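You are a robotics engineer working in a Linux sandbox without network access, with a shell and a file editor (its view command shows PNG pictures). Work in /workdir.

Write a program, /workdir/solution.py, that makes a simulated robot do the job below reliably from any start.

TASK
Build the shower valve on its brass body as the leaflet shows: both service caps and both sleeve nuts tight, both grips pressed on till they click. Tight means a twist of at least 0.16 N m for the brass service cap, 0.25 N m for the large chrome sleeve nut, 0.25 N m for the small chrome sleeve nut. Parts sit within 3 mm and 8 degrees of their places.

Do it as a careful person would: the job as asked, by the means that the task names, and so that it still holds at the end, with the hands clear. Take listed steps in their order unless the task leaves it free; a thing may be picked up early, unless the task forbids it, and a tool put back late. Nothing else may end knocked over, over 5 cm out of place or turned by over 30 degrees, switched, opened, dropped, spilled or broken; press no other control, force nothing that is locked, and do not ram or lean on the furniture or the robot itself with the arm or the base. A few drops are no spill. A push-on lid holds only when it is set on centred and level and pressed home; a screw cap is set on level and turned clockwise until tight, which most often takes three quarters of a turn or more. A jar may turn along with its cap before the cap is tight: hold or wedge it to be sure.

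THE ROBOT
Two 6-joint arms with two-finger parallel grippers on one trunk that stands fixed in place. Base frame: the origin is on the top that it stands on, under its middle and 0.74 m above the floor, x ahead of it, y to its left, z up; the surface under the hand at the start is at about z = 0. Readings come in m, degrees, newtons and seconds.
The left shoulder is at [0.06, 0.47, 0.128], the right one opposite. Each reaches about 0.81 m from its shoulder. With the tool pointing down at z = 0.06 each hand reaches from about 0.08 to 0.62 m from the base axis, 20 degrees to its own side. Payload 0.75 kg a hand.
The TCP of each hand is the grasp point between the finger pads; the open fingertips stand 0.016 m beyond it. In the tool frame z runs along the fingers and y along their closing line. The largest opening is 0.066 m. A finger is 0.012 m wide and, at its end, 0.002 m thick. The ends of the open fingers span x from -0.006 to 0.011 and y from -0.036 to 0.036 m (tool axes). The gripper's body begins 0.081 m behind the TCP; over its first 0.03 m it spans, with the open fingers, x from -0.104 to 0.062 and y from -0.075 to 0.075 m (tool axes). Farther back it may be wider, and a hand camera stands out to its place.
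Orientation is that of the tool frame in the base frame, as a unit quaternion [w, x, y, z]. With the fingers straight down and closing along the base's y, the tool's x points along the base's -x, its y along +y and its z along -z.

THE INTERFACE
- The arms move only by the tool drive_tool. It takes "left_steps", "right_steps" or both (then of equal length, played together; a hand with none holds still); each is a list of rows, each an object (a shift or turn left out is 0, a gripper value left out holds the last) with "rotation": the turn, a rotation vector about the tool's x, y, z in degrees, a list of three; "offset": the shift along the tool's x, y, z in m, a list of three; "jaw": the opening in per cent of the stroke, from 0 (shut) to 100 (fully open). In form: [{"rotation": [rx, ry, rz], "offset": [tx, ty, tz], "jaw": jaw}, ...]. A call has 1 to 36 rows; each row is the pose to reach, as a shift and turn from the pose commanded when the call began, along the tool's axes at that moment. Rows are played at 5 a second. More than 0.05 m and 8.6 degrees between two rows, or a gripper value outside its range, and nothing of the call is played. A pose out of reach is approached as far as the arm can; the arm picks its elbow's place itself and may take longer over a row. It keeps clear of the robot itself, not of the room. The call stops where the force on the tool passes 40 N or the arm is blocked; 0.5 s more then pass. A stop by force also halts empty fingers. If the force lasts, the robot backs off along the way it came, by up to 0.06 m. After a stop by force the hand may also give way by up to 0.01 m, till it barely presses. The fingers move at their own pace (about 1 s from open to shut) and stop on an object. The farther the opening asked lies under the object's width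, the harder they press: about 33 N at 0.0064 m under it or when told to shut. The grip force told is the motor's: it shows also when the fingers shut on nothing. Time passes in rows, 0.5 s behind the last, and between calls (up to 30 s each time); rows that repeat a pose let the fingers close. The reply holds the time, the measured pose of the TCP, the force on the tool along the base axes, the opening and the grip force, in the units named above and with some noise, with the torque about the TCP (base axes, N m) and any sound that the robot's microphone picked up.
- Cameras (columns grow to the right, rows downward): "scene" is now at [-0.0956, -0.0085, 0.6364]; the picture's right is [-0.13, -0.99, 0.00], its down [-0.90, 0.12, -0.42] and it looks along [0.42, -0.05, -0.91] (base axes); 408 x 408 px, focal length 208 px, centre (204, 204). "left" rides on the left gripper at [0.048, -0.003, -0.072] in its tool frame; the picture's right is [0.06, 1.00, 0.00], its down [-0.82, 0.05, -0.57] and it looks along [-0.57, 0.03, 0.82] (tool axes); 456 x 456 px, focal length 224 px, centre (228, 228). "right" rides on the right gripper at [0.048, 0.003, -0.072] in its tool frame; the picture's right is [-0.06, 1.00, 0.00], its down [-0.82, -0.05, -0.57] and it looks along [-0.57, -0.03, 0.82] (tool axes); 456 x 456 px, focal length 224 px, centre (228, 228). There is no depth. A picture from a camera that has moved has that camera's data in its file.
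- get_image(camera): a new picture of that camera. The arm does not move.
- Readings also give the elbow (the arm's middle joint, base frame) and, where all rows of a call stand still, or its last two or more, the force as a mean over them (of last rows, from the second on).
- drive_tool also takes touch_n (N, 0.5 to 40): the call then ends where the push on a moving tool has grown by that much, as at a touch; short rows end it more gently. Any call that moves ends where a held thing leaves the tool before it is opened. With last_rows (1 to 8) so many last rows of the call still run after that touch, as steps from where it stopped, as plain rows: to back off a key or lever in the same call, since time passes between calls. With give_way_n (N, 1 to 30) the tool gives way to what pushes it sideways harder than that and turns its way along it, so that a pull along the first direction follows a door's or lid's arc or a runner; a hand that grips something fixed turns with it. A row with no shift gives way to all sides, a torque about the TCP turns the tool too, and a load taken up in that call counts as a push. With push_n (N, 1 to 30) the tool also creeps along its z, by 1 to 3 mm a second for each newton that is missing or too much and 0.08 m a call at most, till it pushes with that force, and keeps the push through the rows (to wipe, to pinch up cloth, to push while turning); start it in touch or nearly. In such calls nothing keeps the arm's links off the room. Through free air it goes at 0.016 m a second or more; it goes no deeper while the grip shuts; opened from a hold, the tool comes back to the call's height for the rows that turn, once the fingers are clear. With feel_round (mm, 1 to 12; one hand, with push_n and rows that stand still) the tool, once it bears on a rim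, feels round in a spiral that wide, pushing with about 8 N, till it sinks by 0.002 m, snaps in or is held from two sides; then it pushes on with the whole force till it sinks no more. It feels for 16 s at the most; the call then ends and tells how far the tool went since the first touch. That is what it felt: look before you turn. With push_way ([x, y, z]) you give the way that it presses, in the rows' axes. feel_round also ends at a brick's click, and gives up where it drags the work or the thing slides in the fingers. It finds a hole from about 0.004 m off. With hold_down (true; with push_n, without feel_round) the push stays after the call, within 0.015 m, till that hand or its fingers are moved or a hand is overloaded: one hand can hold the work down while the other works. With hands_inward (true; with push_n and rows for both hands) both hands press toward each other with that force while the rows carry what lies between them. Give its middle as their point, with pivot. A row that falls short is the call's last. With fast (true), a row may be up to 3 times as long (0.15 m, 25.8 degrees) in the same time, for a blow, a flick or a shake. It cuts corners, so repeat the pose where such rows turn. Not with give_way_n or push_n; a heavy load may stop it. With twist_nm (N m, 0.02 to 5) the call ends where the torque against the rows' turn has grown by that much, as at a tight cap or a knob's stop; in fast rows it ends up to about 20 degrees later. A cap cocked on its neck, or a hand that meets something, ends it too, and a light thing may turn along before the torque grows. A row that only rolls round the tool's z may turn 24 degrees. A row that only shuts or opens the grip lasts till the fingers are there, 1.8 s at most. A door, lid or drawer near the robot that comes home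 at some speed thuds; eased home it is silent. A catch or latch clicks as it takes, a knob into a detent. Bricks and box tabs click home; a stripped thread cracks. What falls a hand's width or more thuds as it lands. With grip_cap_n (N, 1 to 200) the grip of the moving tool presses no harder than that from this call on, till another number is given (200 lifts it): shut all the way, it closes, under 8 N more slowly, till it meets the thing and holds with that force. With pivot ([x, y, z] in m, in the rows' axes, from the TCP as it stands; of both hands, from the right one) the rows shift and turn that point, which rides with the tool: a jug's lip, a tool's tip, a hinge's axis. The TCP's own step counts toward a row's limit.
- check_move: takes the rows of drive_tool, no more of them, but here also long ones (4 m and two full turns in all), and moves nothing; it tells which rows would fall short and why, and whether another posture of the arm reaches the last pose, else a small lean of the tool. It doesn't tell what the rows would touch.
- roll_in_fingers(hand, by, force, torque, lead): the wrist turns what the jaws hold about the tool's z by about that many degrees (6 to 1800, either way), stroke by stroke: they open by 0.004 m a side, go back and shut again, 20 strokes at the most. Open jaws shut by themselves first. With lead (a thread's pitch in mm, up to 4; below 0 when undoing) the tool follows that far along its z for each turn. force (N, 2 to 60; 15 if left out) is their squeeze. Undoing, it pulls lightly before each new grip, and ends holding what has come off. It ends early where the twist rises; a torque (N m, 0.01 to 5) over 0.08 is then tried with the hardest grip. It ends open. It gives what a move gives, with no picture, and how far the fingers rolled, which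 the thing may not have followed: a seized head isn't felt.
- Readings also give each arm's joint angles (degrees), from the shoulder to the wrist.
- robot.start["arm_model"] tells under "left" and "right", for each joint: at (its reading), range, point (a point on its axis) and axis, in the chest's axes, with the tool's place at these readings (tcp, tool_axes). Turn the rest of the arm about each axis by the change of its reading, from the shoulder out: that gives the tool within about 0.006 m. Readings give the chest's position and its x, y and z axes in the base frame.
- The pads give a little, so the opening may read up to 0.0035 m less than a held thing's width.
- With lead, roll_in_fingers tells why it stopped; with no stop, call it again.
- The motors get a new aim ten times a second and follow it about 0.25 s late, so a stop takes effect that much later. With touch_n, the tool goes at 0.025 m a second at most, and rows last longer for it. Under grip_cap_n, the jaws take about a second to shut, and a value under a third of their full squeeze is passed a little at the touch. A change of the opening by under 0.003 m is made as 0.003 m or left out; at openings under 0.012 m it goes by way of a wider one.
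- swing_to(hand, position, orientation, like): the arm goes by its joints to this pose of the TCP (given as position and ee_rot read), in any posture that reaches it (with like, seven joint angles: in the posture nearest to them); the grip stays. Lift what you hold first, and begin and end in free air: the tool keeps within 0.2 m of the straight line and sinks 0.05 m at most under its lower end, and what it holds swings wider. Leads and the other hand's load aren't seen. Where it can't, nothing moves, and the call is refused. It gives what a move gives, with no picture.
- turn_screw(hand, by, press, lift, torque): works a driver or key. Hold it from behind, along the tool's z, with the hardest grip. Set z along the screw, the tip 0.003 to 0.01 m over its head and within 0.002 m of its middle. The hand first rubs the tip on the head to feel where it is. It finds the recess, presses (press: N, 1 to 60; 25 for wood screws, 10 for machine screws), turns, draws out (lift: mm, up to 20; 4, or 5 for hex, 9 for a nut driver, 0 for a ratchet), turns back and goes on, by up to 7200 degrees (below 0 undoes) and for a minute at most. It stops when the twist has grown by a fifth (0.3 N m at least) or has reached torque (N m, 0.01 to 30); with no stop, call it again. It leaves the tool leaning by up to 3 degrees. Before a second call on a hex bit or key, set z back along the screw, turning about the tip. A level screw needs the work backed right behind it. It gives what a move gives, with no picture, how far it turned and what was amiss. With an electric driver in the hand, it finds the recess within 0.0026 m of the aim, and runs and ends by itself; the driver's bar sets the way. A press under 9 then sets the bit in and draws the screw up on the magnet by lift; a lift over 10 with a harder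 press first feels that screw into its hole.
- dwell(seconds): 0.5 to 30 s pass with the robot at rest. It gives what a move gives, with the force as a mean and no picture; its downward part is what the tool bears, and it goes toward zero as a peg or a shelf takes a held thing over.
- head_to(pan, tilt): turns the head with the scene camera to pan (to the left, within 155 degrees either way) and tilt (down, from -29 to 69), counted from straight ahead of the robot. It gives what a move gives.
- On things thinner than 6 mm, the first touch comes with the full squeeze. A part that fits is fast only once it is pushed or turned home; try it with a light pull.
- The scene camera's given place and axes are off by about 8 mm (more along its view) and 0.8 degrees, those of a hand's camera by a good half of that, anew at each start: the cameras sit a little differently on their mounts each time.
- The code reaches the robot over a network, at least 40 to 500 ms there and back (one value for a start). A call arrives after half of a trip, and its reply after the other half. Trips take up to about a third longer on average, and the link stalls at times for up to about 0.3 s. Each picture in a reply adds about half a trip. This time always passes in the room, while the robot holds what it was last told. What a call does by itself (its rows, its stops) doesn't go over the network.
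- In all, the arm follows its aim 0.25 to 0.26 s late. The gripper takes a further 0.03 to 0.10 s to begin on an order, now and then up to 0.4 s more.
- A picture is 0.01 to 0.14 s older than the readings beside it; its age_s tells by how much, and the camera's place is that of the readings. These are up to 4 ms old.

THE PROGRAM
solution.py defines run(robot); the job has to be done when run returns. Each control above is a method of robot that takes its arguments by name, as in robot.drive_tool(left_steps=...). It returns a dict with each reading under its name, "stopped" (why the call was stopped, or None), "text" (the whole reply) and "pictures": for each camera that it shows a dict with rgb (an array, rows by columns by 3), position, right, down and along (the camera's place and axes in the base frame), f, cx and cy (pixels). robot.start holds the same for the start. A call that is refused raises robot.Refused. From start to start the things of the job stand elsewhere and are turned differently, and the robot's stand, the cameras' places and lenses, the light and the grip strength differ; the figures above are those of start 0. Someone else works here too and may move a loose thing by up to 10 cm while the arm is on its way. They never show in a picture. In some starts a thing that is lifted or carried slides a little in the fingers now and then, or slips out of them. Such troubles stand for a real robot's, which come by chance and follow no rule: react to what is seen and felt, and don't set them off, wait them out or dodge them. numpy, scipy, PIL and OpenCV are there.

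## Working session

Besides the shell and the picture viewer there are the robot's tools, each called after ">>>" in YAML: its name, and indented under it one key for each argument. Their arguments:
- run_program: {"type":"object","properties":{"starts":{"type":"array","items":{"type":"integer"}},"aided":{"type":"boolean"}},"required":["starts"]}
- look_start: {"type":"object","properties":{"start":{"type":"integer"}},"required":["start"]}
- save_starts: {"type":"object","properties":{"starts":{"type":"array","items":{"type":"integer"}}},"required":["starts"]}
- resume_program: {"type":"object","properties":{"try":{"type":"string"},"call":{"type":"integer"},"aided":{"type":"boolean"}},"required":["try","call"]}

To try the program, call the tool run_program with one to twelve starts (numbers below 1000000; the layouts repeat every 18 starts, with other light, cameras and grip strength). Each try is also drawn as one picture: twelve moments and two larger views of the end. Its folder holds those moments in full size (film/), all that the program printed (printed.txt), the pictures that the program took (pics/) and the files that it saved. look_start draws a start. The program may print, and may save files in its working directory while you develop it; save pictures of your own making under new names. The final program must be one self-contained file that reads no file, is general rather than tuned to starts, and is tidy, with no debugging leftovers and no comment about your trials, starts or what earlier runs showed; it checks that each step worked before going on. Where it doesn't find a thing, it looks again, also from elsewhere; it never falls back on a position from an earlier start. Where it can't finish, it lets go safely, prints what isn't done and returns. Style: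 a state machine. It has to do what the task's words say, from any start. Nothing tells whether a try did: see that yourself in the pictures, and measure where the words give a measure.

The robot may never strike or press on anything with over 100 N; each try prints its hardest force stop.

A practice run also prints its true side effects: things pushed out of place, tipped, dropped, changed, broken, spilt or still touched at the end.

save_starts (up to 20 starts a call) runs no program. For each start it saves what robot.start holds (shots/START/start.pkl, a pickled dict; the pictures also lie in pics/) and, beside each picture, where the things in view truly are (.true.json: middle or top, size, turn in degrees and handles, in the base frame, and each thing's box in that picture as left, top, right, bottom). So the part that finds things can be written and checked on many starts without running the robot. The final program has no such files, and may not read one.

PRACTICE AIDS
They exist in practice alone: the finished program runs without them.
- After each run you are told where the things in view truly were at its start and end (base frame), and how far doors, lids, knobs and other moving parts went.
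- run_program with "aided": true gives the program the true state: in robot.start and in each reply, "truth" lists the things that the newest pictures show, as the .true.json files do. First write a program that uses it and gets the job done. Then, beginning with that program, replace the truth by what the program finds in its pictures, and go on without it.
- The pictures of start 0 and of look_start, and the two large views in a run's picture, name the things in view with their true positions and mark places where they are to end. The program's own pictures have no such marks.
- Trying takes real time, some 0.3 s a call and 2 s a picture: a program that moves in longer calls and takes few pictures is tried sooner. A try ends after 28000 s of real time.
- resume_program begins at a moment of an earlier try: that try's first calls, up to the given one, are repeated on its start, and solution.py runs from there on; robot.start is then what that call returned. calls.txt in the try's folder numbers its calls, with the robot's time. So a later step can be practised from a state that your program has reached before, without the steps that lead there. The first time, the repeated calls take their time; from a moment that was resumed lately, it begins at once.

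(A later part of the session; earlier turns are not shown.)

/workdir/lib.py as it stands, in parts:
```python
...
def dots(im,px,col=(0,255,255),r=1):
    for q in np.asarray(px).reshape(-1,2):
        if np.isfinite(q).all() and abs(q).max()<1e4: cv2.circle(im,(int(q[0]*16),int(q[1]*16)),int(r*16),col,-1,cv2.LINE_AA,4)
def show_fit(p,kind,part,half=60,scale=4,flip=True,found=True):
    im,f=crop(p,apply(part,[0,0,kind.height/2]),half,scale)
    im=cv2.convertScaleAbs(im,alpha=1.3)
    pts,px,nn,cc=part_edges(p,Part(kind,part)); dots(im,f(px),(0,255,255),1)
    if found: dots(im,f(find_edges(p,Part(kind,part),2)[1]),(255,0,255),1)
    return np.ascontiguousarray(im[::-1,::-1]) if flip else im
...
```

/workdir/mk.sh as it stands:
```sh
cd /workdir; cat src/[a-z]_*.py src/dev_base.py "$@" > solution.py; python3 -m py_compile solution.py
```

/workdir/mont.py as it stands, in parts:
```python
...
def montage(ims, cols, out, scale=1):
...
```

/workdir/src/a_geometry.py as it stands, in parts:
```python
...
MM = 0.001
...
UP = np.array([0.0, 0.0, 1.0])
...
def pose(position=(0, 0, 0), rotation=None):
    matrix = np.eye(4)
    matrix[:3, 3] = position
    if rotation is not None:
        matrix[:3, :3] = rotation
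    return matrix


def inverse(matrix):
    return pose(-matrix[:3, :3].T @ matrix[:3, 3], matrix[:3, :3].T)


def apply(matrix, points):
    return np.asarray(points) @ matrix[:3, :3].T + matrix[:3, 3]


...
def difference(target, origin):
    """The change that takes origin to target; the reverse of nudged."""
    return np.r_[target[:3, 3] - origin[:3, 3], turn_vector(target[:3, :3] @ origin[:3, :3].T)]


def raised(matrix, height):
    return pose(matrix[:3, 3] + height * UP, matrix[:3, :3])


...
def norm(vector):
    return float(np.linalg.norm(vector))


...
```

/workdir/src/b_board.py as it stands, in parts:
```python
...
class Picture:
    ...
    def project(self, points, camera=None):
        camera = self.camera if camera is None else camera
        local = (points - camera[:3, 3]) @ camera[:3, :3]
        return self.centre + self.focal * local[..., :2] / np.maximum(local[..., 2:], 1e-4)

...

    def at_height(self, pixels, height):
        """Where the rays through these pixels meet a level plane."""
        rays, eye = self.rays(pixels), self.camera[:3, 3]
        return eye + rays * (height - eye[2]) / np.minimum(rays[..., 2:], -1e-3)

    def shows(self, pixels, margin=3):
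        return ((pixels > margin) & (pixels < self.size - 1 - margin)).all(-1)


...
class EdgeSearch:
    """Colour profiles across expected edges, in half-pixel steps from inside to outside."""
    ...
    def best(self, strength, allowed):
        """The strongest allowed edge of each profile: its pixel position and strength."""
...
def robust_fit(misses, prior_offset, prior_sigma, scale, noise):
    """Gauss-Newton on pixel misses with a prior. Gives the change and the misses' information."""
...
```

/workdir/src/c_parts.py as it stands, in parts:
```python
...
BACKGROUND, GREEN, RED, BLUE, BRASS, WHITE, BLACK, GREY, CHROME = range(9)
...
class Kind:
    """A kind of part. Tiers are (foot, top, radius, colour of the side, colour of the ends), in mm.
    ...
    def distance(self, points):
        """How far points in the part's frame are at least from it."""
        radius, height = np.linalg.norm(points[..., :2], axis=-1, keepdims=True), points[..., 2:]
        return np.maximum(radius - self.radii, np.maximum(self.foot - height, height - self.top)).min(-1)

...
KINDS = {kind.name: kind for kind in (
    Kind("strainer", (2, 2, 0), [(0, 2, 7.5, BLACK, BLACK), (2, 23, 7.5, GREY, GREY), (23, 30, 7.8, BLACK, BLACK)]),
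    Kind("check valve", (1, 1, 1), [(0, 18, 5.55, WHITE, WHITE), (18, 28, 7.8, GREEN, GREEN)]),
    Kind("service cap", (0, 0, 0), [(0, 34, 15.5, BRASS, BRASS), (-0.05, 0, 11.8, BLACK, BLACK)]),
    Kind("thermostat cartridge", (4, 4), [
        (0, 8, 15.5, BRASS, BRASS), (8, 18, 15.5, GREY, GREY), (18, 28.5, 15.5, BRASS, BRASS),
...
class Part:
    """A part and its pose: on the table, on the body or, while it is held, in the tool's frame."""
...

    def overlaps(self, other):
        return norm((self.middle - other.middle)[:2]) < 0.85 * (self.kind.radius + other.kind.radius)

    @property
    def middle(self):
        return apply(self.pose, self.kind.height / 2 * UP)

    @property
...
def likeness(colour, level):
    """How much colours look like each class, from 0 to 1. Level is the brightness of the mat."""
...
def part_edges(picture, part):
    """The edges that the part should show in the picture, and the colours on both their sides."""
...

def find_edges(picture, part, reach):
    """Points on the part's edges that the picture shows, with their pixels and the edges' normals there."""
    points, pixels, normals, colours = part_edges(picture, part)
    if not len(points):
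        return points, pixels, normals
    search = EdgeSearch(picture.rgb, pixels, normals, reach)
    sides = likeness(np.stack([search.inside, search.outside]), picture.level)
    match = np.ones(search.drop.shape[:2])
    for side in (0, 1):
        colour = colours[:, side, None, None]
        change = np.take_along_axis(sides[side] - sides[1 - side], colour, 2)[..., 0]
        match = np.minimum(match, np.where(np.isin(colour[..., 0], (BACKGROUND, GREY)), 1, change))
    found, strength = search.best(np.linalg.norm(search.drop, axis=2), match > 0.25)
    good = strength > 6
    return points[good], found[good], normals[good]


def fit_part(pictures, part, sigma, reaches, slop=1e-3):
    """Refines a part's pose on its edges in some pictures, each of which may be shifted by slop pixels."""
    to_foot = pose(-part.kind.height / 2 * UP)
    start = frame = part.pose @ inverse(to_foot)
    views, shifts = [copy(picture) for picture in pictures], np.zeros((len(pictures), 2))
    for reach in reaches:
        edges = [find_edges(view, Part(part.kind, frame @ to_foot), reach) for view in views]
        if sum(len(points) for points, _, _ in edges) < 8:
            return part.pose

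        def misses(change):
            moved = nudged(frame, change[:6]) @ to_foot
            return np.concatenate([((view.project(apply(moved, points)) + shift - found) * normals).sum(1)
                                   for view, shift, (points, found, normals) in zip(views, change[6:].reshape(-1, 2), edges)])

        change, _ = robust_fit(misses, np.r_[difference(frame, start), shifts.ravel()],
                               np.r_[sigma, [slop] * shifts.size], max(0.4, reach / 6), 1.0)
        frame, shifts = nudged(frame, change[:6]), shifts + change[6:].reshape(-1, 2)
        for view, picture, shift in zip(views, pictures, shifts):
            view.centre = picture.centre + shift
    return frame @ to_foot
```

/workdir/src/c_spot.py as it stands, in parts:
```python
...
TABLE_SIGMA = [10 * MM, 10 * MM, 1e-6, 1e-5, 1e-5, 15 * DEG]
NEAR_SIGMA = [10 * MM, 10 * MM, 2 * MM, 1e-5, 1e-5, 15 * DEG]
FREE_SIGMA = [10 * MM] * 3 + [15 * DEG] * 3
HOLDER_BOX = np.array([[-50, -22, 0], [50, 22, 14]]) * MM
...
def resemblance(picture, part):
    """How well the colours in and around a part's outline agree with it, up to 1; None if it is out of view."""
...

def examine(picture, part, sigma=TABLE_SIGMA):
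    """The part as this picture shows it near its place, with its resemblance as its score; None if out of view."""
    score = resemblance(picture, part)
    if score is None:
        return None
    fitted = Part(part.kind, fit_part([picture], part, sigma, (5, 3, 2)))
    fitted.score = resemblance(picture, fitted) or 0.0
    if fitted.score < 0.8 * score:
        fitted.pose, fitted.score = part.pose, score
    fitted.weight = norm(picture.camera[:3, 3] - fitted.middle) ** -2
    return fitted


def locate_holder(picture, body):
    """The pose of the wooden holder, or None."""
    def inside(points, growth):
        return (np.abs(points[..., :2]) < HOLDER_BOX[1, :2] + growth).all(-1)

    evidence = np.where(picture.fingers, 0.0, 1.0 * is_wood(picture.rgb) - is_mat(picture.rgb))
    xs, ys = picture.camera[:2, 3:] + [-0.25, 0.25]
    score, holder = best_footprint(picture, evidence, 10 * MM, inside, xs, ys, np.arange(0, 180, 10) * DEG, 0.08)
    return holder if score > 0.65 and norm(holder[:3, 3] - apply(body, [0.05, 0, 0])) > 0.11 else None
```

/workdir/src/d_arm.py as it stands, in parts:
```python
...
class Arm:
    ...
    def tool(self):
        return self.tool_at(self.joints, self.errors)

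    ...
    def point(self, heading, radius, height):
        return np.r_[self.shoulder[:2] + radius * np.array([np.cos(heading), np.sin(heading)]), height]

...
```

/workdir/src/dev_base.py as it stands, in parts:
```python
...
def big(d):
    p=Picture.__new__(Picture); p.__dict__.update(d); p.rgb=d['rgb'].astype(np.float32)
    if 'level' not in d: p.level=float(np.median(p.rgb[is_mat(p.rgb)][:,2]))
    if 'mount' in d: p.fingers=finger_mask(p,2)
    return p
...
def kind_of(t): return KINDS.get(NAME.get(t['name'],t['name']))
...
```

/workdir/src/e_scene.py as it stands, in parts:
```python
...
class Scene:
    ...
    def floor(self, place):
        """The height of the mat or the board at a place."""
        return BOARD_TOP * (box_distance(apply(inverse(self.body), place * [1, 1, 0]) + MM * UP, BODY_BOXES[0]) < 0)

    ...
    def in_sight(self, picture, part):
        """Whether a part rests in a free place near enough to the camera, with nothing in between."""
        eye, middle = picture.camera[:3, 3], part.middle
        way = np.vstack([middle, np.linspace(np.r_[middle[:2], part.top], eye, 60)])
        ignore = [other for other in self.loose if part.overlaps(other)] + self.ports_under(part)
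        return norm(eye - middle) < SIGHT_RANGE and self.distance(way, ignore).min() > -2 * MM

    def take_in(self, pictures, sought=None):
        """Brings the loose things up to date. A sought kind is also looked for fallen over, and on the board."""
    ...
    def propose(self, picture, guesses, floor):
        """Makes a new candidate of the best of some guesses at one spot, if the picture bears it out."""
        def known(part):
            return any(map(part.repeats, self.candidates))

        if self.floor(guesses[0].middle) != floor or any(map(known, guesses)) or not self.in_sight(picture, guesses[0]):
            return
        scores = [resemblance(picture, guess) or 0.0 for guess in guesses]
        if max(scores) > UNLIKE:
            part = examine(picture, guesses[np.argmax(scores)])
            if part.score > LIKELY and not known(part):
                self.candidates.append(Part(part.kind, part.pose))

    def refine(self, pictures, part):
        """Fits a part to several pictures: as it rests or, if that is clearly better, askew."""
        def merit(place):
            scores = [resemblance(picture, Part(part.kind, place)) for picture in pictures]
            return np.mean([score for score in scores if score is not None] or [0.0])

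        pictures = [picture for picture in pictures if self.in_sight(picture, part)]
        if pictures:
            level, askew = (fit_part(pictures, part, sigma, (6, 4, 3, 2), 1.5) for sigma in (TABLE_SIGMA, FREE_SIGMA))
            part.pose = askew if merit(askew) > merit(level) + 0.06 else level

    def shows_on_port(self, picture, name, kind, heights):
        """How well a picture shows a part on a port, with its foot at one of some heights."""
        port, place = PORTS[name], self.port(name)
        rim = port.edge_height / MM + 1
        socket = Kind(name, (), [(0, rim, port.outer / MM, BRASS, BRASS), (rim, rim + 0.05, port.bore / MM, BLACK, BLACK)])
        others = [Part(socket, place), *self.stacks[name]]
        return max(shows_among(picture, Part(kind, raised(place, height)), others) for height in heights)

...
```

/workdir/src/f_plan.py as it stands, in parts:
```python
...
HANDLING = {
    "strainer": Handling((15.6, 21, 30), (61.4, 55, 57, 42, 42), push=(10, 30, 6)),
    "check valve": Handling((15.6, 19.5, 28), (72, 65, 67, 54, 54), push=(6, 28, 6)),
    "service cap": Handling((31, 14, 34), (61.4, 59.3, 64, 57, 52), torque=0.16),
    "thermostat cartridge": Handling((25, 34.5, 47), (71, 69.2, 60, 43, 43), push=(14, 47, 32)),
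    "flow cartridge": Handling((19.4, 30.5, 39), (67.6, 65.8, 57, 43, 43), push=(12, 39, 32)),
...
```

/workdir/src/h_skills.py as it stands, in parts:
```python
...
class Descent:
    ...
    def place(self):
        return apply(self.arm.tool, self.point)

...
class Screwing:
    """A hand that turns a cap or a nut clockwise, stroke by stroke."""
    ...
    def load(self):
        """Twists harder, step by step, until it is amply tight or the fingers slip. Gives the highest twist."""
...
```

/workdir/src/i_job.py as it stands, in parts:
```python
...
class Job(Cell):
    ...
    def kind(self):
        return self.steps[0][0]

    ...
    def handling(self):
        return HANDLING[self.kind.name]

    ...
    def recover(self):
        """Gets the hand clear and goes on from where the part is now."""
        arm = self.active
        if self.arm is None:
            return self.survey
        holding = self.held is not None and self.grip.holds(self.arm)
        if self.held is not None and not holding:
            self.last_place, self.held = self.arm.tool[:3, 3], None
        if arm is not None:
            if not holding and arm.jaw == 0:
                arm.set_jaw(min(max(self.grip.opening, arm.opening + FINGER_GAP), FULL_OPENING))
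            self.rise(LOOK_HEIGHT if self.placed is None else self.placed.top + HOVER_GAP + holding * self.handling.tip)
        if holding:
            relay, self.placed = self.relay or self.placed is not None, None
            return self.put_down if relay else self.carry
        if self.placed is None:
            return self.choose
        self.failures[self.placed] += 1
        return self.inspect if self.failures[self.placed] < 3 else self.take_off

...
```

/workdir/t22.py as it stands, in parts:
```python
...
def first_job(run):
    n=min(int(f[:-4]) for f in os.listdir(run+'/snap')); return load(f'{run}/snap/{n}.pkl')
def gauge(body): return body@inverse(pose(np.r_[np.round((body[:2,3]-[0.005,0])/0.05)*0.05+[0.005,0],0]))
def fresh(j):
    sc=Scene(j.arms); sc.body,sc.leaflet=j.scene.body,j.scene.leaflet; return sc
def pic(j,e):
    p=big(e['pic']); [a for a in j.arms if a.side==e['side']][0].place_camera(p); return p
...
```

View /workdir/v/a.png

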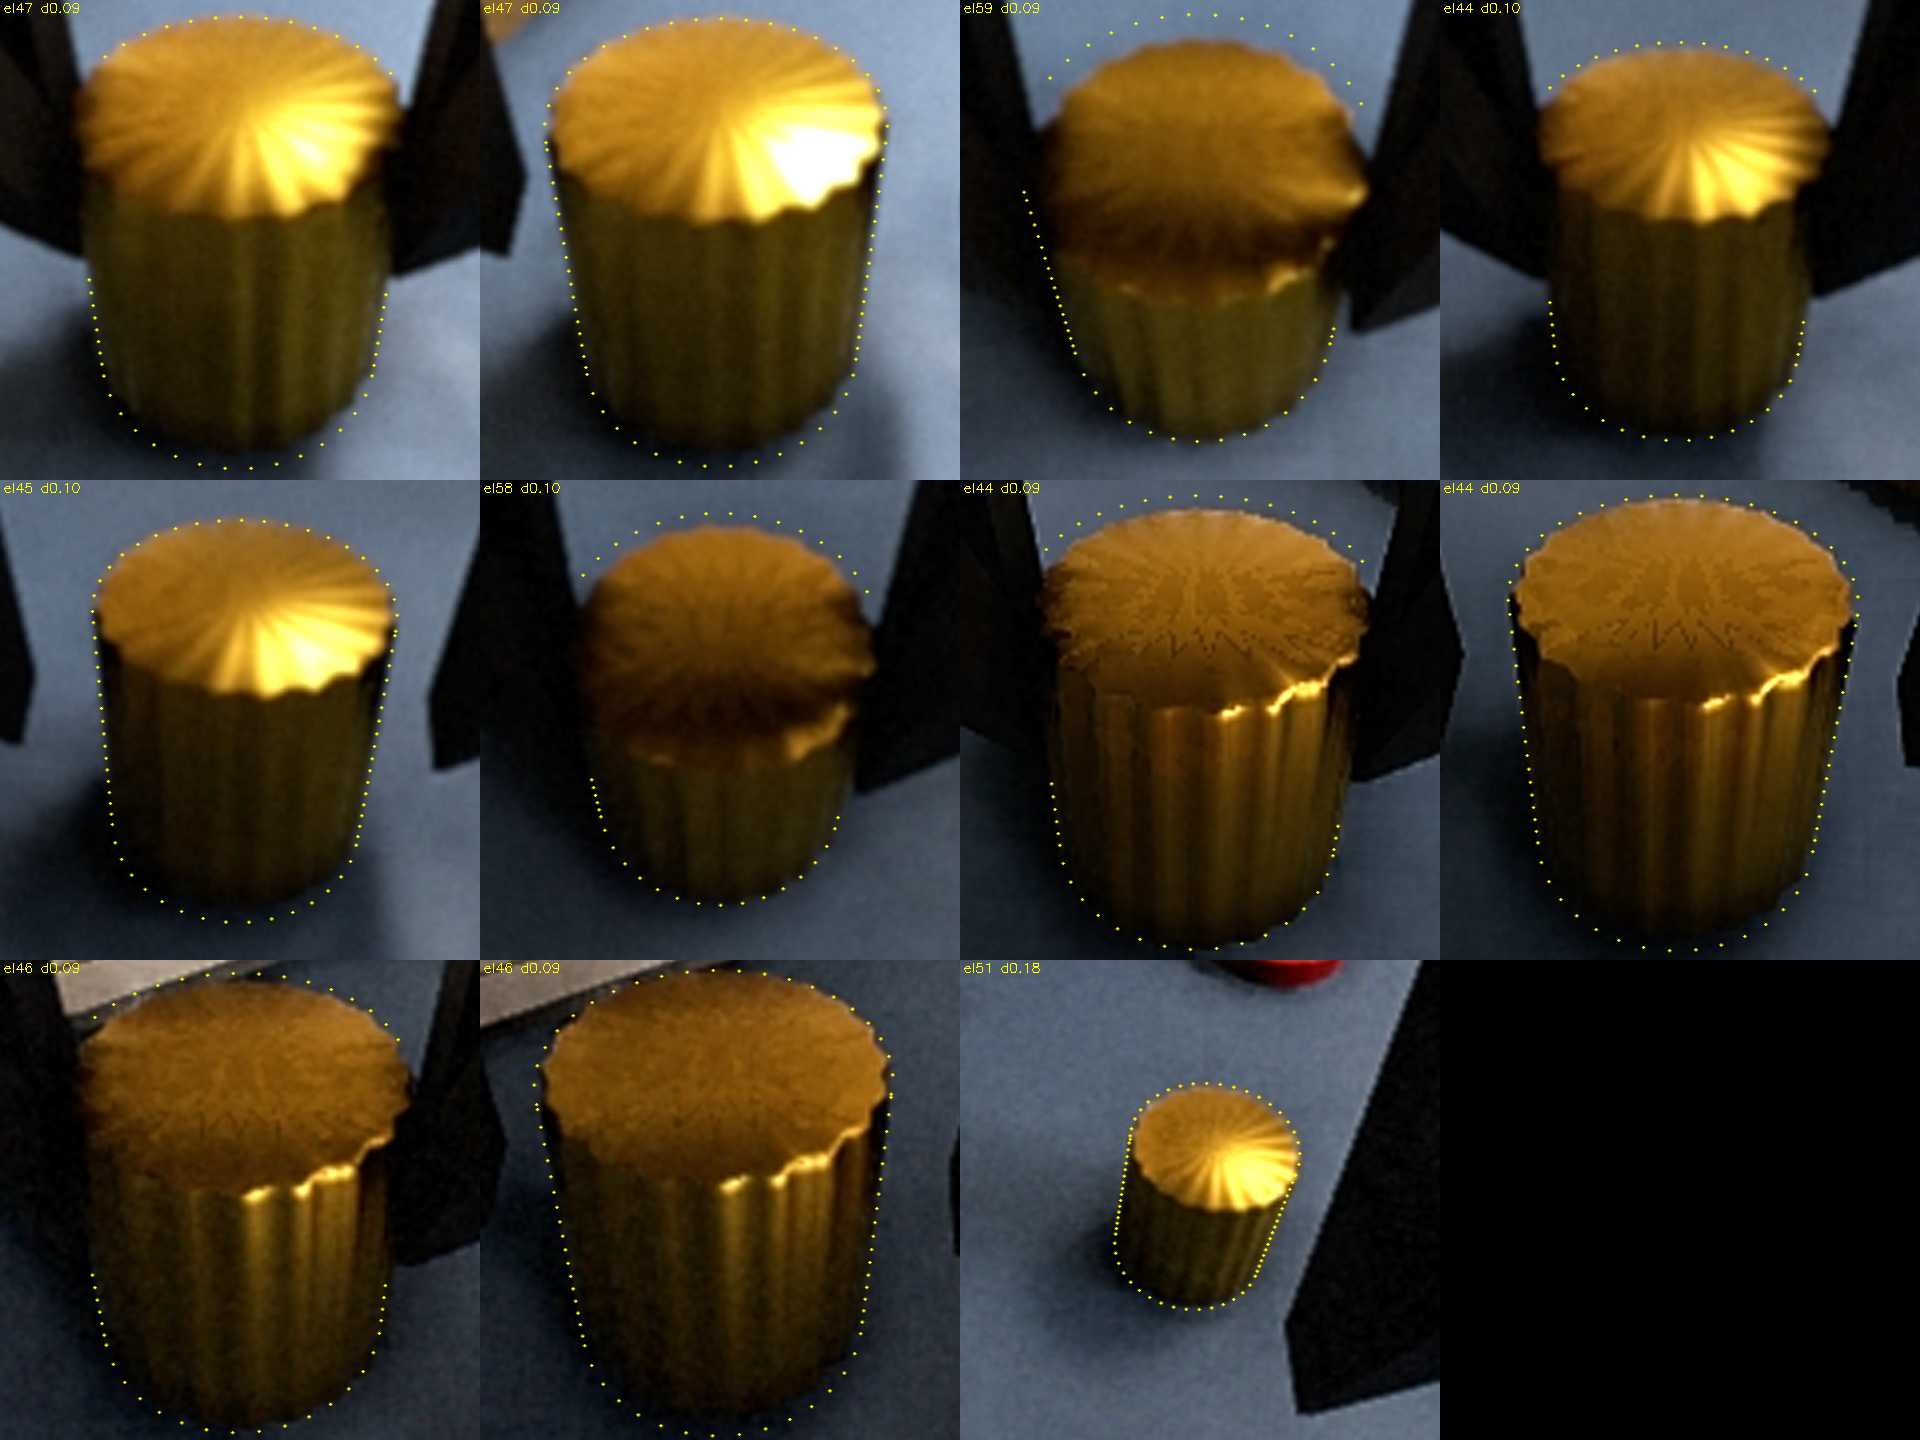

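```bash
cd /workdir; cat > t28.py <<'E'
from t22 import *
C=[]
for run in ['025_start2','025_start4','025_start7','025_start1','025_start8','025_start10']:
    D=load(f'runs/{run}/log.pkl'); j=first_job('runs/'+run); W=gauge(j.scene.body); n=0
    for e in D['log']:
        if e['tag'] not in('approach','grasp') or e['kind']!='service cap': continue
        p=big(e['pic'])
        if p.opening<0.035: continue
        C.append((p,e['part']))
print(len(C))
for r in (14.8,15.1,15.4):
  for h in (30.5,31.5,32.5,33.5):
    k=Kind('c',(0,),[(0,h,r,BRASS,BRASS),(h,34,7,BRASS,BRASS)]); A=[]
    for p,P in C:
        s=examine(p,Part(k,P)); 
        if s is None: continue
        pts,f,n=find_edges(p,s,3); res=np.abs(((p.project(apply(s.pose,pts))-f)*n).sum(1)); A.append(np.minimum(res,2).mean())
    print(r,h,np.mean(A).round(3),end=' | ')
  print()
E
python3 t28.py
```

```text
32
14.8 30.5 nan | 14.8 31.5 nan | 14.8 32.5 nan | 14.8 33.5 nan | 
15.1 30.5 nan | 15.1 31.5 nan | 15.1 32.5 nan | 15.1 33.5 nan | 
15.4 30.5 nan | 15.4 31.5 nan | 15.4 32.5 nan | 15.4 33.5 nan | /workdir/t28.py:17: RuntimeWarning: Mean of empty slice.
  pts,f,n=find_edges(p,s,3); res=np.abs(((p.project(apply(s.pose,pts))-f)*n).sum(1)); A.append(np.minimum(res,2).mean())
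numpy/_core/_methods.py:144: RuntimeWarning: invalid value encountered in scalar divide
  ret = ret.dtype.type(ret / rcount)
```

```bash
cd /workdir; sed -i 's/A.append(np.minimum(res,2).mean())/A.append(np.minimum(res,2).mean() if len(res) else 2)/' t28.py; python3 t28.py
```

```text
32
14.8 30.5 0.871 | 14.8 31.5 0.91 | 14.8 32.5 0.948 | 14.8 33.5 0.85 | 
15.1 30.5 0.818 | 15.1 31.5 0.819 | 15.1 32.5 0.787 | 15.1 33.5 0.689 | 
15.4 30.5 0.711 | 15.4 31.5 0.706 | 15.4 32.5 0.615 | 15.4 33.5 0.632 | 
```

```bash
cd /workdir; sed -i 's/Kind("service cap", (0, 0, 0), \[(0, 34, 15.5, BRASS, BRASS), /Kind("service cap", (0, 0, 0), [(0, 32.5, 15.4, BRASS, BRASS), (32.5, 34, 7, BRASS, BRASS), /' src/c_parts.py
cat > t29.py <<'E'
from t22 import *
def agree(p,s):
    n=len(part_edges(p,s)[0]); tol=max(0.8,0.8*MM*p.focal/norm(p.camera[:3,3]-s.middle)); pts,f,nn=find_edges(p,s,np.ceil(tol+1))
    return (np.abs(((p.project(apply(s.pose,pts))-f)*nn).sum(1))<tol).sum()/(n+1)
R={};F={}
for run in sorted(glob.glob('runs/025_start*'))[::2]+['runs/025_start12']:
    D=load(run+'/log.pkl'); j=first_job(run); sc=fresh(j); W=gauge(sc.body)
    E=[e for e in D['log'] if e['tag']=='survey']; P=[pic(j,e) for e in E]; sc.take_in(P)
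    for c in sc.candidates:
        for p in P:
            s=examine(p,c) if sc.in_sight(p,c) else None
            if s: (R if c in sc.loose else F).setdefault(c.kind.name+('' if c in sc.loose or any(c.overlaps(q) for q in sc.loose) else ' free'),[]).append((s.score,agree(p,s)))
    for e in D['log']:
        if e['tag'] in('approach','grasp') and e['pic']['opening']>HANDLING[e['kind']].width+0.005:
            p=big(e['pic']); s=examine(p,Part(KINDS[e['kind']],e['part']))
            if s and s.score>0.3: R.setdefault(e['kind']+' '+e['tag'],[]).append((s.score,agree(p,s)))
for name,T in(('true',R),('false',F)):
    for k in sorted(T): a=np.array(T[k]); print(name,f'{k:30}',len(a),np.percentile(a[:,0],[5,50,95]),np.percentile(a[:,1],[5,25,50,75,95]))
E
python3 t29.py
```

```text
true check valve                    64 [0.52 0.76 0.87] [0.46 0.59 0.72 0.85 0.94]
true check valve approach           15 [0.75 0.84 0.89] [0.67 0.79 0.88 0.94 0.97]
true check valve grasp              15 [0.78 0.87 0.94] [0.73 0.86 0.92 0.93 0.96]
true flow cartridge                 29 [0.66 0.76 0.83] [0.54 0.68 0.76 0.81 0.85]
true flow cartridge approach        7 [0.78 0.84 0.92] [0.75 0.85 0.88 0.89 0.9 ]
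true flow cartridge grasp           7 [0.7  0.82 0.92] [0.72 0.8  0.84 0.88 0.93]
true flow grip                      21 [0.66 0.82 0.89] [0.79 0.87 0.91 0.95 0.98]
true flow grip approach             11 [0.36 0.79 0.92] [0.42 0.51 0.68 0.92 0.98]
true flow grip grasp                7 [0.41 0.68 0.78] [0.57 0.69 0.78 0.81 0.83]
true large nut                      24 [0.83 0.86 0.92] [0.85 0.92 0.98 0.99 0.99]
true large nut approach             9 [0.78 0.88 0.92] [0.78 0.83 0.87 0.91 0.91]
true large nut grasp                9 [0.64 0.82 0.91] [0.56 0.67 0.74 0.89 0.9 ]
true service cap                    44 [0.7  0.79 0.89] [0.65 0.76 0.83 0.89 0.95]
true service cap approach           24 [0.72 0.84 0.89] [0.49 0.57 0.77 0.83 0.92]
true service cap grasp              20 [0.82 0.88 0.94] [0.73 0.84 0.91 0.95 0.99]
true small nut                      25 [0.78 0.89 0.94] [0.89 0.95 0.98 0.99 0.99]
true small nut approach             9 [0.75 0.87 0.94] [0.82 0.89 0.96 0.99 0.99]
true small nut grasp                8 [0.56 0.82 0.93] [0.57 0.6  0.74 0.78 0.87]
true stop ring                      20 [0.52 0.65 0.75] [0.61 0.71 0.74 0.78 0.83]
true stop ring approach             6 [0.75 0.76 0.79] [0.53 0.55 0.58 0.59 0.59]
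true stop ring grasp                6 [0.66 0.72 0.76] [0.55 0.64 0.74 0.74 0.75]
true strainer                       55 [0.58 0.72 0.82] [0.6  0.66 0.75 0.79 0.91]
true strainer approach              15 [0.7  0.77 0.85] [0.67 0.74 0.78 0.83 0.93]
true strainer grasp                 15 [0.68 0.74 0.87] [0.59 0.68 0.77 0.85 0.91]
true temperature grip               23 [0.78 0.91 0.94] [0.85 0.97 0.99 0.99 0.99]
true temperature grip approach      7 [0.6  0.93 0.96] [0.6  0.98 0.99 0.99 0.99]
true temperature grip grasp         7 [0.71 0.85 0.96] [0.67 0.75 0.81 0.95 0.96]
true thermostat cartridge           19 [0.72 0.82 0.86] [0.49 0.56 0.69 0.76 0.92]
true thermostat cartridge approach  8 [0.87 0.9  0.91] [0.71 0.79 0.83 0.86 0.91]
true thermostat cartridge grasp     7 [0.88 0.91 0.93] [0.72 0.82 0.84 0.85 0.87]
false flow cartridge                 2 [0.21 0.3  0.4 ] [0.01 0.03 0.06 0.08 0.11]
false flow grip                      63 [0.31 0.59 0.7 ] [0.16 0.22 0.3  0.37 0.44]
false large nut                      61 [0.38 0.55 0.63] [0.13 0.17 0.22 0.28 0.35]
false service cap                    13 [0.2  0.43 0.76] [0.06 0.15 0.24 0.76 0.82]
false small nut                      48 [0.43 0.68 0.81] [0.22 0.25 0.32 0.41 0.54]
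false strainer                       44 [0.19 0.37 0.45] [0.02 0.4  0.49 0.56 0.62]
false strainer free                  89 [0.08 0.27 0.54] [0.   0.   0.03 0.18 0.44]
false temperature grip               2 [0.23 0.34 0.46] [0.   0.02 0.03 0.05 0.07]
false thermostat cartridge           2 [0.3  0.35 0.39] [0.08 0.09 0.09 0.09 0.09]
```

```bash
cd /workdir; python3 - <<'E'
p='src/c_parts.py'; s=open(p).read()
a=s.index('def find_edges('); b=s.index('def fit_part(')
s=s[:a]+'''def find_edges(picture, part, reach):
    """Points on the part's edges, their pixels and normals in the picture, and which of them were found."""
    points, pixels, normals, colours = part_edges(picture, part)
    if not len(points):
        return points, pixels, normals, np.zeros(0, bool)
    search = EdgeSearch(picture.rgb, pixels, normals, reach)
    sides = likeness(np.stack([search.inside, search.outside]), picture.level)
    match = np.ones(search.drop.shape[:2])
    for side in (0, 1):
        colour = colours[:, side, None, None]
        change = np.take_along_axis(sides[side] - sides[1 - side], colour, 2)[..., 0]
        match = np.minimum(match, np.where(np.isin(colour[..., 0], (BACKGROUND, GREY)), 1, change))
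    found, strength = search.best(np.linalg.norm(search.drop, axis=2), match > 0.25)
    return points, found, normals, strength > 6


def edge_misses(picture, place, edges, shift=0):
    """By how many pixels the edges that were found miss those of a part in a place."""
    points, found, normals, good = edges
    return ((picture.project(apply(place, points)) + shift - found) * normals).sum(1)[good]


'''+s[b:]
s=s.replace("sum(len(points) for points, _, _ in edges) < 8","sum(good.sum() for *_, good in edges) < 8")
a=s.index("            return np.concatenate([((view.project"); b=s.index("        change, _ = robust_fit(misses, np.r_[difference(frame")
s=s[:a]+'''            return np.concatenate([edge_misses(view, moved, found, shift)
                                   for view, found, shift in zip(views, edges, change[6:].reshape(-1, 2))])

'''+s[b:]
open(p,'w').write(s)
p='src/c_spot.py'; s=open(p).read()
a=s.index('def examine('); b=s.index('def locate_holder(')
s=s[:a]+'''def merit(picture, part):
    """How well a picture bears out a part by its colours and by its edges, up to 1."""
    play = 0.8 * max(1, MM * picture.scale(part.middle))
    edges = find_edges(picture, part, np.ceil(play + 1))
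    share = (np.abs(edge_misses(picture, part.pose, edges)) < play).sum() / (len(edges[0]) + 1)
    return float(np.sqrt((resemblance(picture, part) or 0) * max(share, 0.05)))


def examine(picture, part, sigma=TABLE_SIGMA):
    """The part as this picture shows it near its place, with its merit as its score; None if it is out of view."""
    if resemblance(picture, part) is None:
        return None
    reach = np.clip(np.ceil(6 * MM * picture.scale(part.middle)), 5, 12)
    choices = [Part(part.kind, place) for place in (fit_part([picture], part, sigma, (reach, 4, 3, 2)), part.pose)]
    for choice in choices:
        choice.score, choice.weight = merit(picture, choice), (picture.scale(choice.middle) / picture.focal) ** 2
    return max(choices, key=lambda choice: choice.score)


'''+s[b:]
open(p,'w').write(s)
p='src/b_board.py'; s=open(p).read()
a=s.index('    def at_height('); b=s.index('    def shows(')
s=s[:a]+'''    def scale(self, point):
        """Pixels to the metre at a point."""
        return self.focal / norm(point - self.camera[:3, 3])

'''+s[b:]
open(p,'w').write(s)
p='src/e_scene.py'; s=open(p).read()
a=s.index('    def refine('); b=s.index('    def shows_on_port(')
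s=s[:a]+'''    def refine(self, pictures, part):
        """Fits a part to several pictures: as it rests or, if that is clearly better, askew."""
        def mean_score(place):
            sightings = [examine(picture, Part(part.kind, place), SHIFT_SIGMA) for picture in pictures]
            return np.mean([seen.score for seen in sightings if seen] or [0.0])

        pictures = [picture for picture in pictures if self.in_sight(picture, part)]
        if pictures:
            level, askew = (fit_part(pictures, part, sigma, (6, 4, 3, 2), 1.5) for sigma in (TABLE_SIGMA, FREE_SIGMA))
            part.pose = askew if mean_score(askew) > mean_score(level) + 0.06 else level

'''+s[b:]
open(p,'w').write(s)
p='src/c_spot.py'; s=open(p).read()
s=s.replace("FREE_SIGMA =","SHIFT_SIGMA = [0.5 * MM] * 2 + [1e-6] * 4\nFREE_SIGMA =")
open(p,'w').write(s)
p='lib.py'; s=open(p).read()
s=s.replace("dots(im,f(find_edges(p,Part(kind,part),2)[1]),(255,0,255),1)","e=find_edges(p,Part(kind,part),2); dots(im,f(e[1][e[3]]),(255,0,255),1)")
open(p,'w').write(s)
E
grep -n at_height src/*.py; python3 t22.py runs/025_start* runs/024_start*
cat > t30.py <<'E'
# replay of search pictures for a fallen part: RUN kind t0 t1
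from t22 import *
ims=[]
for spec in sys.argv[1:]:
    run,name,a,b=spec.split(','); run='runs/'+run; D=load(run+'/log.pkl'); j=first_job(run); sc=fresh(j); W=gauge(sc.body); k=KINDS[name]
    for e in D['log']:
        if float(a)<=e['t']<=float(b):
            p=big(e['pic']); t0=time.time(); sc.take_in([p],k)
            T=[t for t in e['truth'] if kind_of(t) is k and t['centre'][2]<0.04]
            print(round(e['t']),e['tag'],f'{time.time()-t0:.1f}s',[(t['centre'],t['tilt'],t['yaw']) for t in T],'|',[f'{(apply(inverse(W),c.middle)/MM).round()} w{c.way} b{c.belief:.2f} s{c.score:.2f} y{np.degrees(np.arctan2(c.pose[1,2],c.pose[0,2])):.0f}{"*" if c in sc.loose else ""}' for c in sc.candidates if c.kind is k][:4])
            for c in sc.loose:
                if c.kind is k and c.way and p.shows(p.project(c.middle),10):
                    s=examine(p,c)
                    if s: im=show_fit(p,k,s.pose,40,4); cv2.putText(im,f'{e["t"]:.0f} {s.score:.2f}',(3,12),0,0.45,(0,255,255)); ims.append(im)
montage(ims[:24],6,'v/a.png')
E
python3 t30.py "025_start2,small nut,923,980" "025_start14,flow cartridge,686,720" "024_start6,check valve,282,305"
```

```text
025_start1 14 13 7s temp0.83 smal0.80 larg0.78 flow0.75 chec0.74 serv0.73 serv0.71 stra0.65 stra0.63 chec0.62 stop0.62 ther0.59 flow0.58 | []
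025_start10 14 13 6s smal0.82 temp0.79 ther0.76 flow0.75 flow0.72 larg0.71 serv0.69 stra0.63 stop0.63 serv0.63 chec0.61 chec0.59 stra0.48 | ['straine 0.30']
025_start11 14 13 7s smal0.84 larg0.78 flow0.77 temp0.76 serv0.72 serv0.71 ther0.70 chec0.67 flow0.66 stra0.64 chec0.62 stra0.61 stop0.57 | ['straine 0.26']
025_start12 14 13 7s temp0.86 larg0.82 stra0.74 chec0.72 flow0.70 smal0.69 serv0.68 flow0.68 ther0.67 chec0.67 serv0.64 stra0.60 stop0.53 | ['straine 0.32', 'straine 0.26']
025_start13 14 13 6s smal0.81 larg0.78 flow0.77 temp0.72 ther0.71 serv0.70 serv0.69 flow0.68 chec0.67 stop0.61 stra0.61 stra0.60 chec0.56 | ['straine 0.34']
025_start14 14 13 6s temp0.83 smal0.81 larg0.77 flow0.77 serv0.76 serv0.69 stra0.68 chec0.67 ther0.66 stra0.63 flow0.63 chec0.62 stop0.61 | ['straine 0.31', 'straine 0.26', 'straine 0.22']
025_start17 14 13 6s smal0.85 temp0.81 larg0.81 flow0.79 flow0.75 serv0.74 serv0.72 ther0.67 chec0.67 stra0.64 chec0.64 stop0.63 stra0.58 | ['straine 0.24']
025_start2 14 13 7s temp0.84 larg0.80 flow0.79 smal0.75 flow0.72 chec0.69 stop0.62 serv0.62 serv0.61 stra0.59 chec0.59 ther0.55 stra0.54 | ['straine 0.23', 'straine 0.23', 'straine 0.22']
025_start4 14 13 6s temp0.83 larg0.81 smal0.79 serv0.72 flow0.69 serv0.67 ther0.63 chec0.63 chec0.61 stra0.58 flow0.57 stop0.53 stra0.43 | []
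025_start5 14 13 6s temp0.84 smal0.80 larg0.78 flow0.72 chec0.68 serv0.67 chec0.67 stra0.64 stop0.64 stra0.61 flow0.55 ther0.53 serv0.52 | ['straine 0.31']
025_start7 14 13 6s temp0.85 smal0.84 larg0.83 serv0.74 chec0.73 stra0.72 flow0.71 stra0.70 ther0.69 flow0.66 chec0.65 serv0.57 stop0.57 | ['straine 0.26']
025_start8 14 13 5s smal0.79 stra0.76 flow0.76 serv0.74 larg0.72 flow0.71 chec0.70 ther0.69 stra0.68 temp0.66 stop0.66 chec0.64 serv0.61 | ['straine 0.26']
024_start0 14 13 7s temp0.83 larg0.80 smal0.78 serv0.75 ther0.73 serv0.72 flow0.69 chec0.66 stra0.66 chec0.59 flow0.58 stop0.55 stra0.52 | ['straine 0.27']
024_start3 14 13 5s temp0.85 smal0.84 chec0.77 flow0.75 serv0.75 chec0.73 serv0.72 stra0.72 ther0.69 stra0.68 flow0.65 larg0.62 stop0.58 | ['straine 0.32']
024_start6 14 13 5s temp0.83 larg0.78 serv0.75 smal0.73 serv0.72 stra0.68 chec0.68 flow0.64 flow0.64 stop0.64 stra0.62 chec0.60 ther0.59 | ['straine 0.29']
927 search 0.6s [([0.3, -0.238, 0.022], 90, 74.0)] | ['[339.  30.  33.] w1 b0.35 s0.42 y5*', '[225.  12.  33.] w1 b0.33 s0.41 y43']
932 search 0.5s [([0.3, -0.238, 0.022], 90, 74.0)] | ['[ 300. -241.   21.] w1 b0.65 s0.83 y164*', '[225.  12.  33.] w1 b0.33 s0.41 y43', '[ 508. -257.   21.] w1 b0.29 s0.41 y-121']
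939 search 0.6s [([0.3, -0.238, 0.022], 90, 74.0)] | ['[ 300. -241.   21.] w1 b0.65 s0.83 y164*', '[225.  12.  33.] w1 b0.33 s0.41 y43', '[208.  13.  21.] w1 b0.32 s0.42 y-138', '[ 508. -257.   21.] w1 b0.29 s0.41 y-121']
948 search 0.6s [([0.3, -0.238, 0.022], 90, 74.0)] | ['[ 300. -240.   21.] w1 b0.72 s0.84 y165*', '[ 508. -257.   21.] w1 b0.29 s0.41 y-121', '[225.  12.  33.] w1 b0.26 s0.29 y43']
956 search 0.5s [([0.3, -0.238, 0.022], 90, 74.0)] | ['[ 300. -240.   21.] w1 b0.72 s0.84 y165*', '[ 508. -257.   21.] w1 b0.29 s0.41 y-121', '[225.  12.  33.] w1 b0.26 s0.29 y43']
960 search 0.5s [([0.3, -0.238, 0.022], 90, 74.0)] | ['[ 300. -240.   21.] w1 b0.72 s0.84 y165*', '[ 508. -257.   21.] w1 b0.29 s0.41 y-121']
963 search 0.6s [([0.3, -0.238, 0.022], 90, 74.0)] | ['[ 300. -240.   21.] w1 b0.80 s0.89 y165*', '[ 508. -257.   21.] w1 b0.29 s0.41 y-121']
966 search 0.4s [([0.3, -0.238, 0.022], 90, 74.0)] | ['[ 300. -240.   21.] w1 b0.80 s0.89 y165*']
970 search 0.4s [([0.3, -0.238, 0.022], 90, 74.0)] | ['[ 300. -240.   21.] w1 b0.80 s0.89 y165*']
973 search 0.6s [([0.3, -0.238, 0.022], 90, 74.0)] | ['[ 300. -240.   21.] w1 b0.80 s0.89 y165*', '[ 295. -386.   11.] w0 b0.42 s0.52 y0']
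977 search 0.5s [([0.3, -0.238, 0.022], 90, 74.0)] | ['[ 300. -240.   21.] w1 b0.80 s0.89 y165*', '[ 295. -386.   11.] w0 b0.44 s0.51 y-43']
688 search 1.1s [([0.148, -0.095, 0.016], 83, 116.0)] | ['[147. -96.  16.] w1 b0.60 s0.72 y-156*']
693 search 0.7s [([0.148, -0.095, 0.016], 83, 116.0)] | ['[147. -95.  16.] w1 b0.67 s0.74 y-155*']
700 search 0.5s [([0.148, -0.095, 0.016], 83, 116.0)] | ['[147. -95.  16.] w1 b0.71 s0.77 y-156*']
709 search 1.1s [([0.148, -0.095, 0.016], 83, 116.0)] | ['[147. -95.  16.] w1 b0.67 s0.73 y-156*']
716 search 0.8s [([0.148, -0.095, 0.016], 83, 116.0)] | ['[148. -95.  16.] w1 b0.69 s0.74 y-156*']
720 search 0.7s [([0.148, -0.095, 0.016], 83, 116.0)] | ['[148. -95.  16.] w1 b0.69 s0.74 y-156*']
282 approach 0.4s [([0.374, 0.494, 0.008], 83, 3.0)] | []
286 search 0.5s [([0.374, 0.494, 0.008], 83, 3.0)] | ['[373. 494.   7.] w1 b0.71 s0.87 y-125*', '[364. 485.  14.] w0 b0.38 s0.46 y0*']
290 search 0.5s [([0.374, 0.494, 0.008], 83, 3.0)] | ['[373. 494.   7.] w1 b0.77 s0.86 y-125*', '[365. 486.  14.] w0 b0.50 s0.55 y-163']
296 approach 0.3s [([0.374, 0.494, 0.008], 83, 3.0)] | ['[373. 494.   7.] w1 b0.82 s0.86 y-124*', '[364. 487.  14.] w0 b0.50 s0.52 y-167']
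303 grasp 0.3s [([0.374, 0.494, 0.008], 83, 3.0)] | ['[373. 494.   7.] w1 b0.85 s0.87 y-124*', '[364. 487.  14.] w0 b0.40 s0.41 y-167']
```

View /workdir/v/a.png

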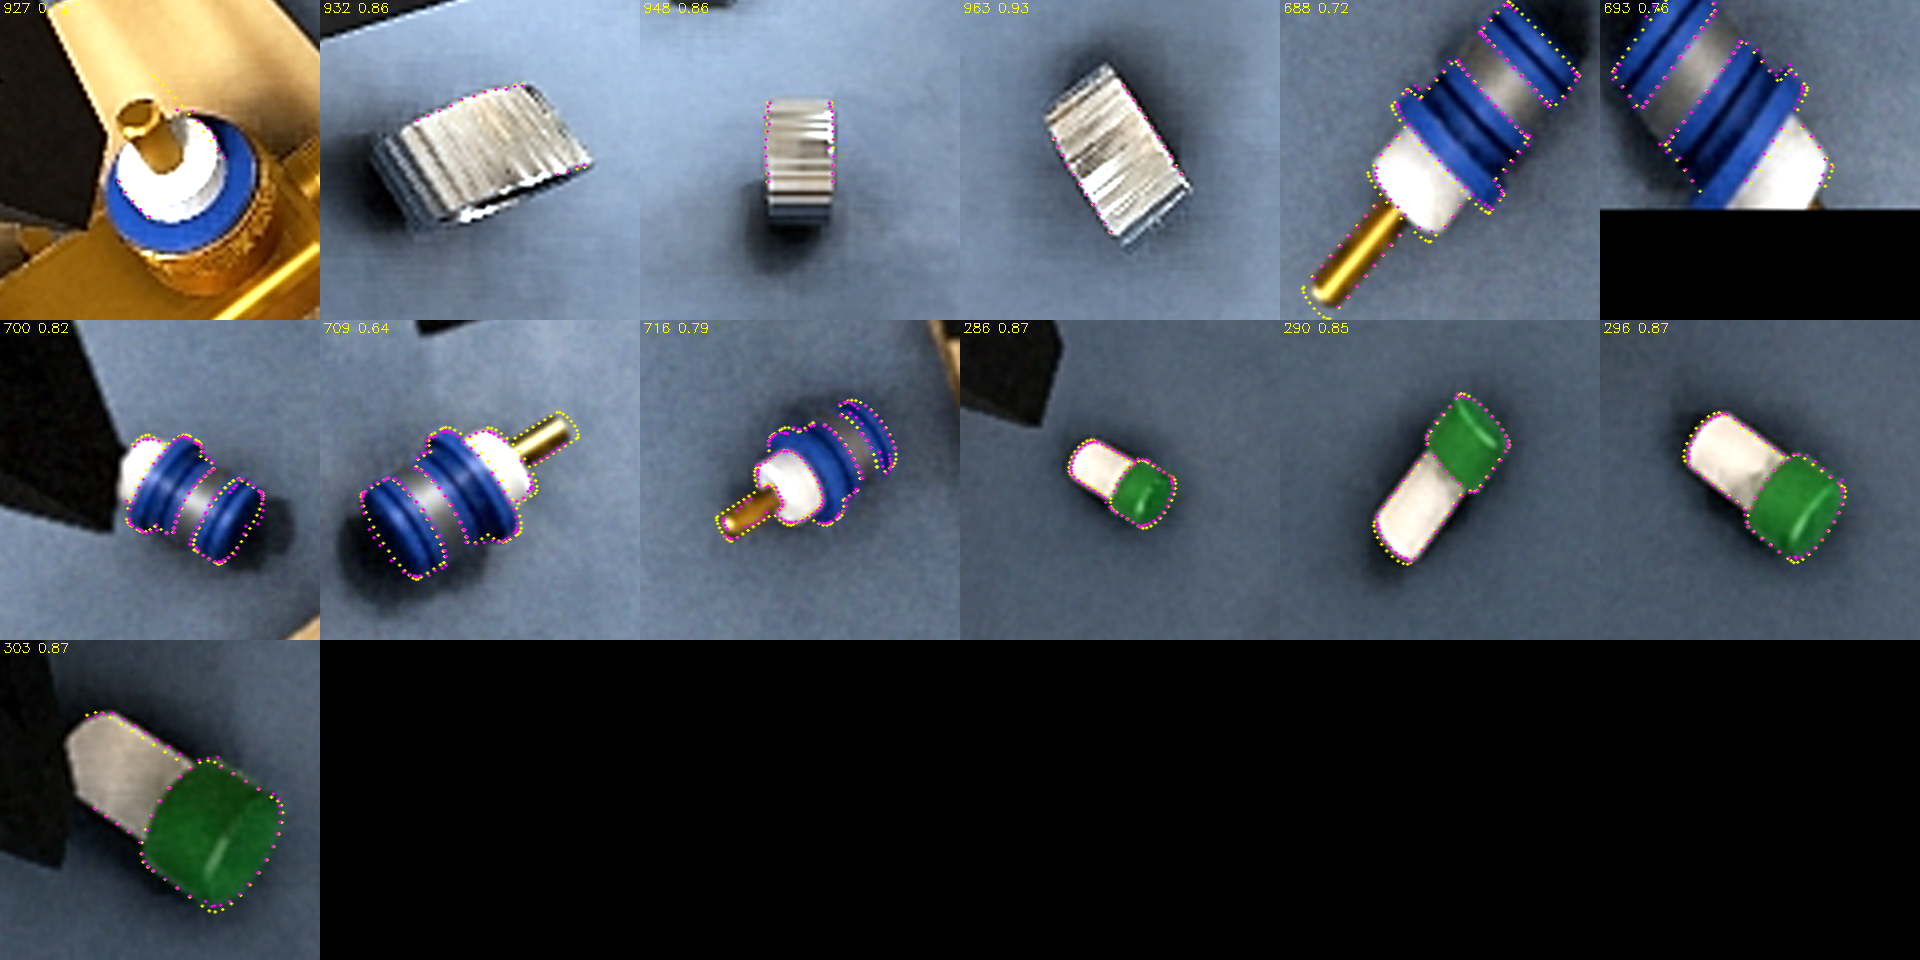

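```bash
cd /workdir; python3 - <<'E'
p='src/c_parts.py'; s=open(p).read()
s=s.replace('''    def overlaps(self, other):
        return norm((self.middle - other.middle)[:2]) < 0.85 * (self.kind.radius + other.kind.radius)
''','''    def overlaps(self, other):
        def pierces(first, second):
            axis = apply(inverse(second.pose) @ first.pose, np.linspace(0.1, 0.9, 5)[:, None] * first.kind.height * UP)
            return second.kind.distance(axis).min() < 0.7 * min(first.kind.radii[0], first.kind.height / 2)

        return norm(self.middle - other.middle) < 70 * MM and (pierces(self, other) or pierces(other, self))
''')
open(p,'w').write(s)
p='src/e_scene.py'; s=open(p).read()
s=s.replace('''        if self.floor(guesses[0].middle) != floor or any(map(known, guesses)) or not self.in_sight(picture, guesses[0]):
            return
''','''        guesses = [guess for guess in guesses if not known(guess)]
        if not guesses or self.floor(guesses[0].middle) != floor or not self.in_sight(picture, guesses[0]):
            return
''')
open(p,'w').write(s)
p='src/i_job.py'; s=open(p).read()
s=s.replace('''            self.last_place, self.held = self.arm.tool[:3, 3], None
''','''            self.last_place, self.held = self.arm.tool[:3, 3], None
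            port = raised(self.scene.port(self.port), self.handling.safe)
            if norm((port[:3, 3] - self.last_place)[:2]) < 25 * MM:
                self.placed = Part(self.kind, port)
''')
open(p,'w').write(s)
E
sh mk.sh src/dev_job.py
```

```text
(no output)
```

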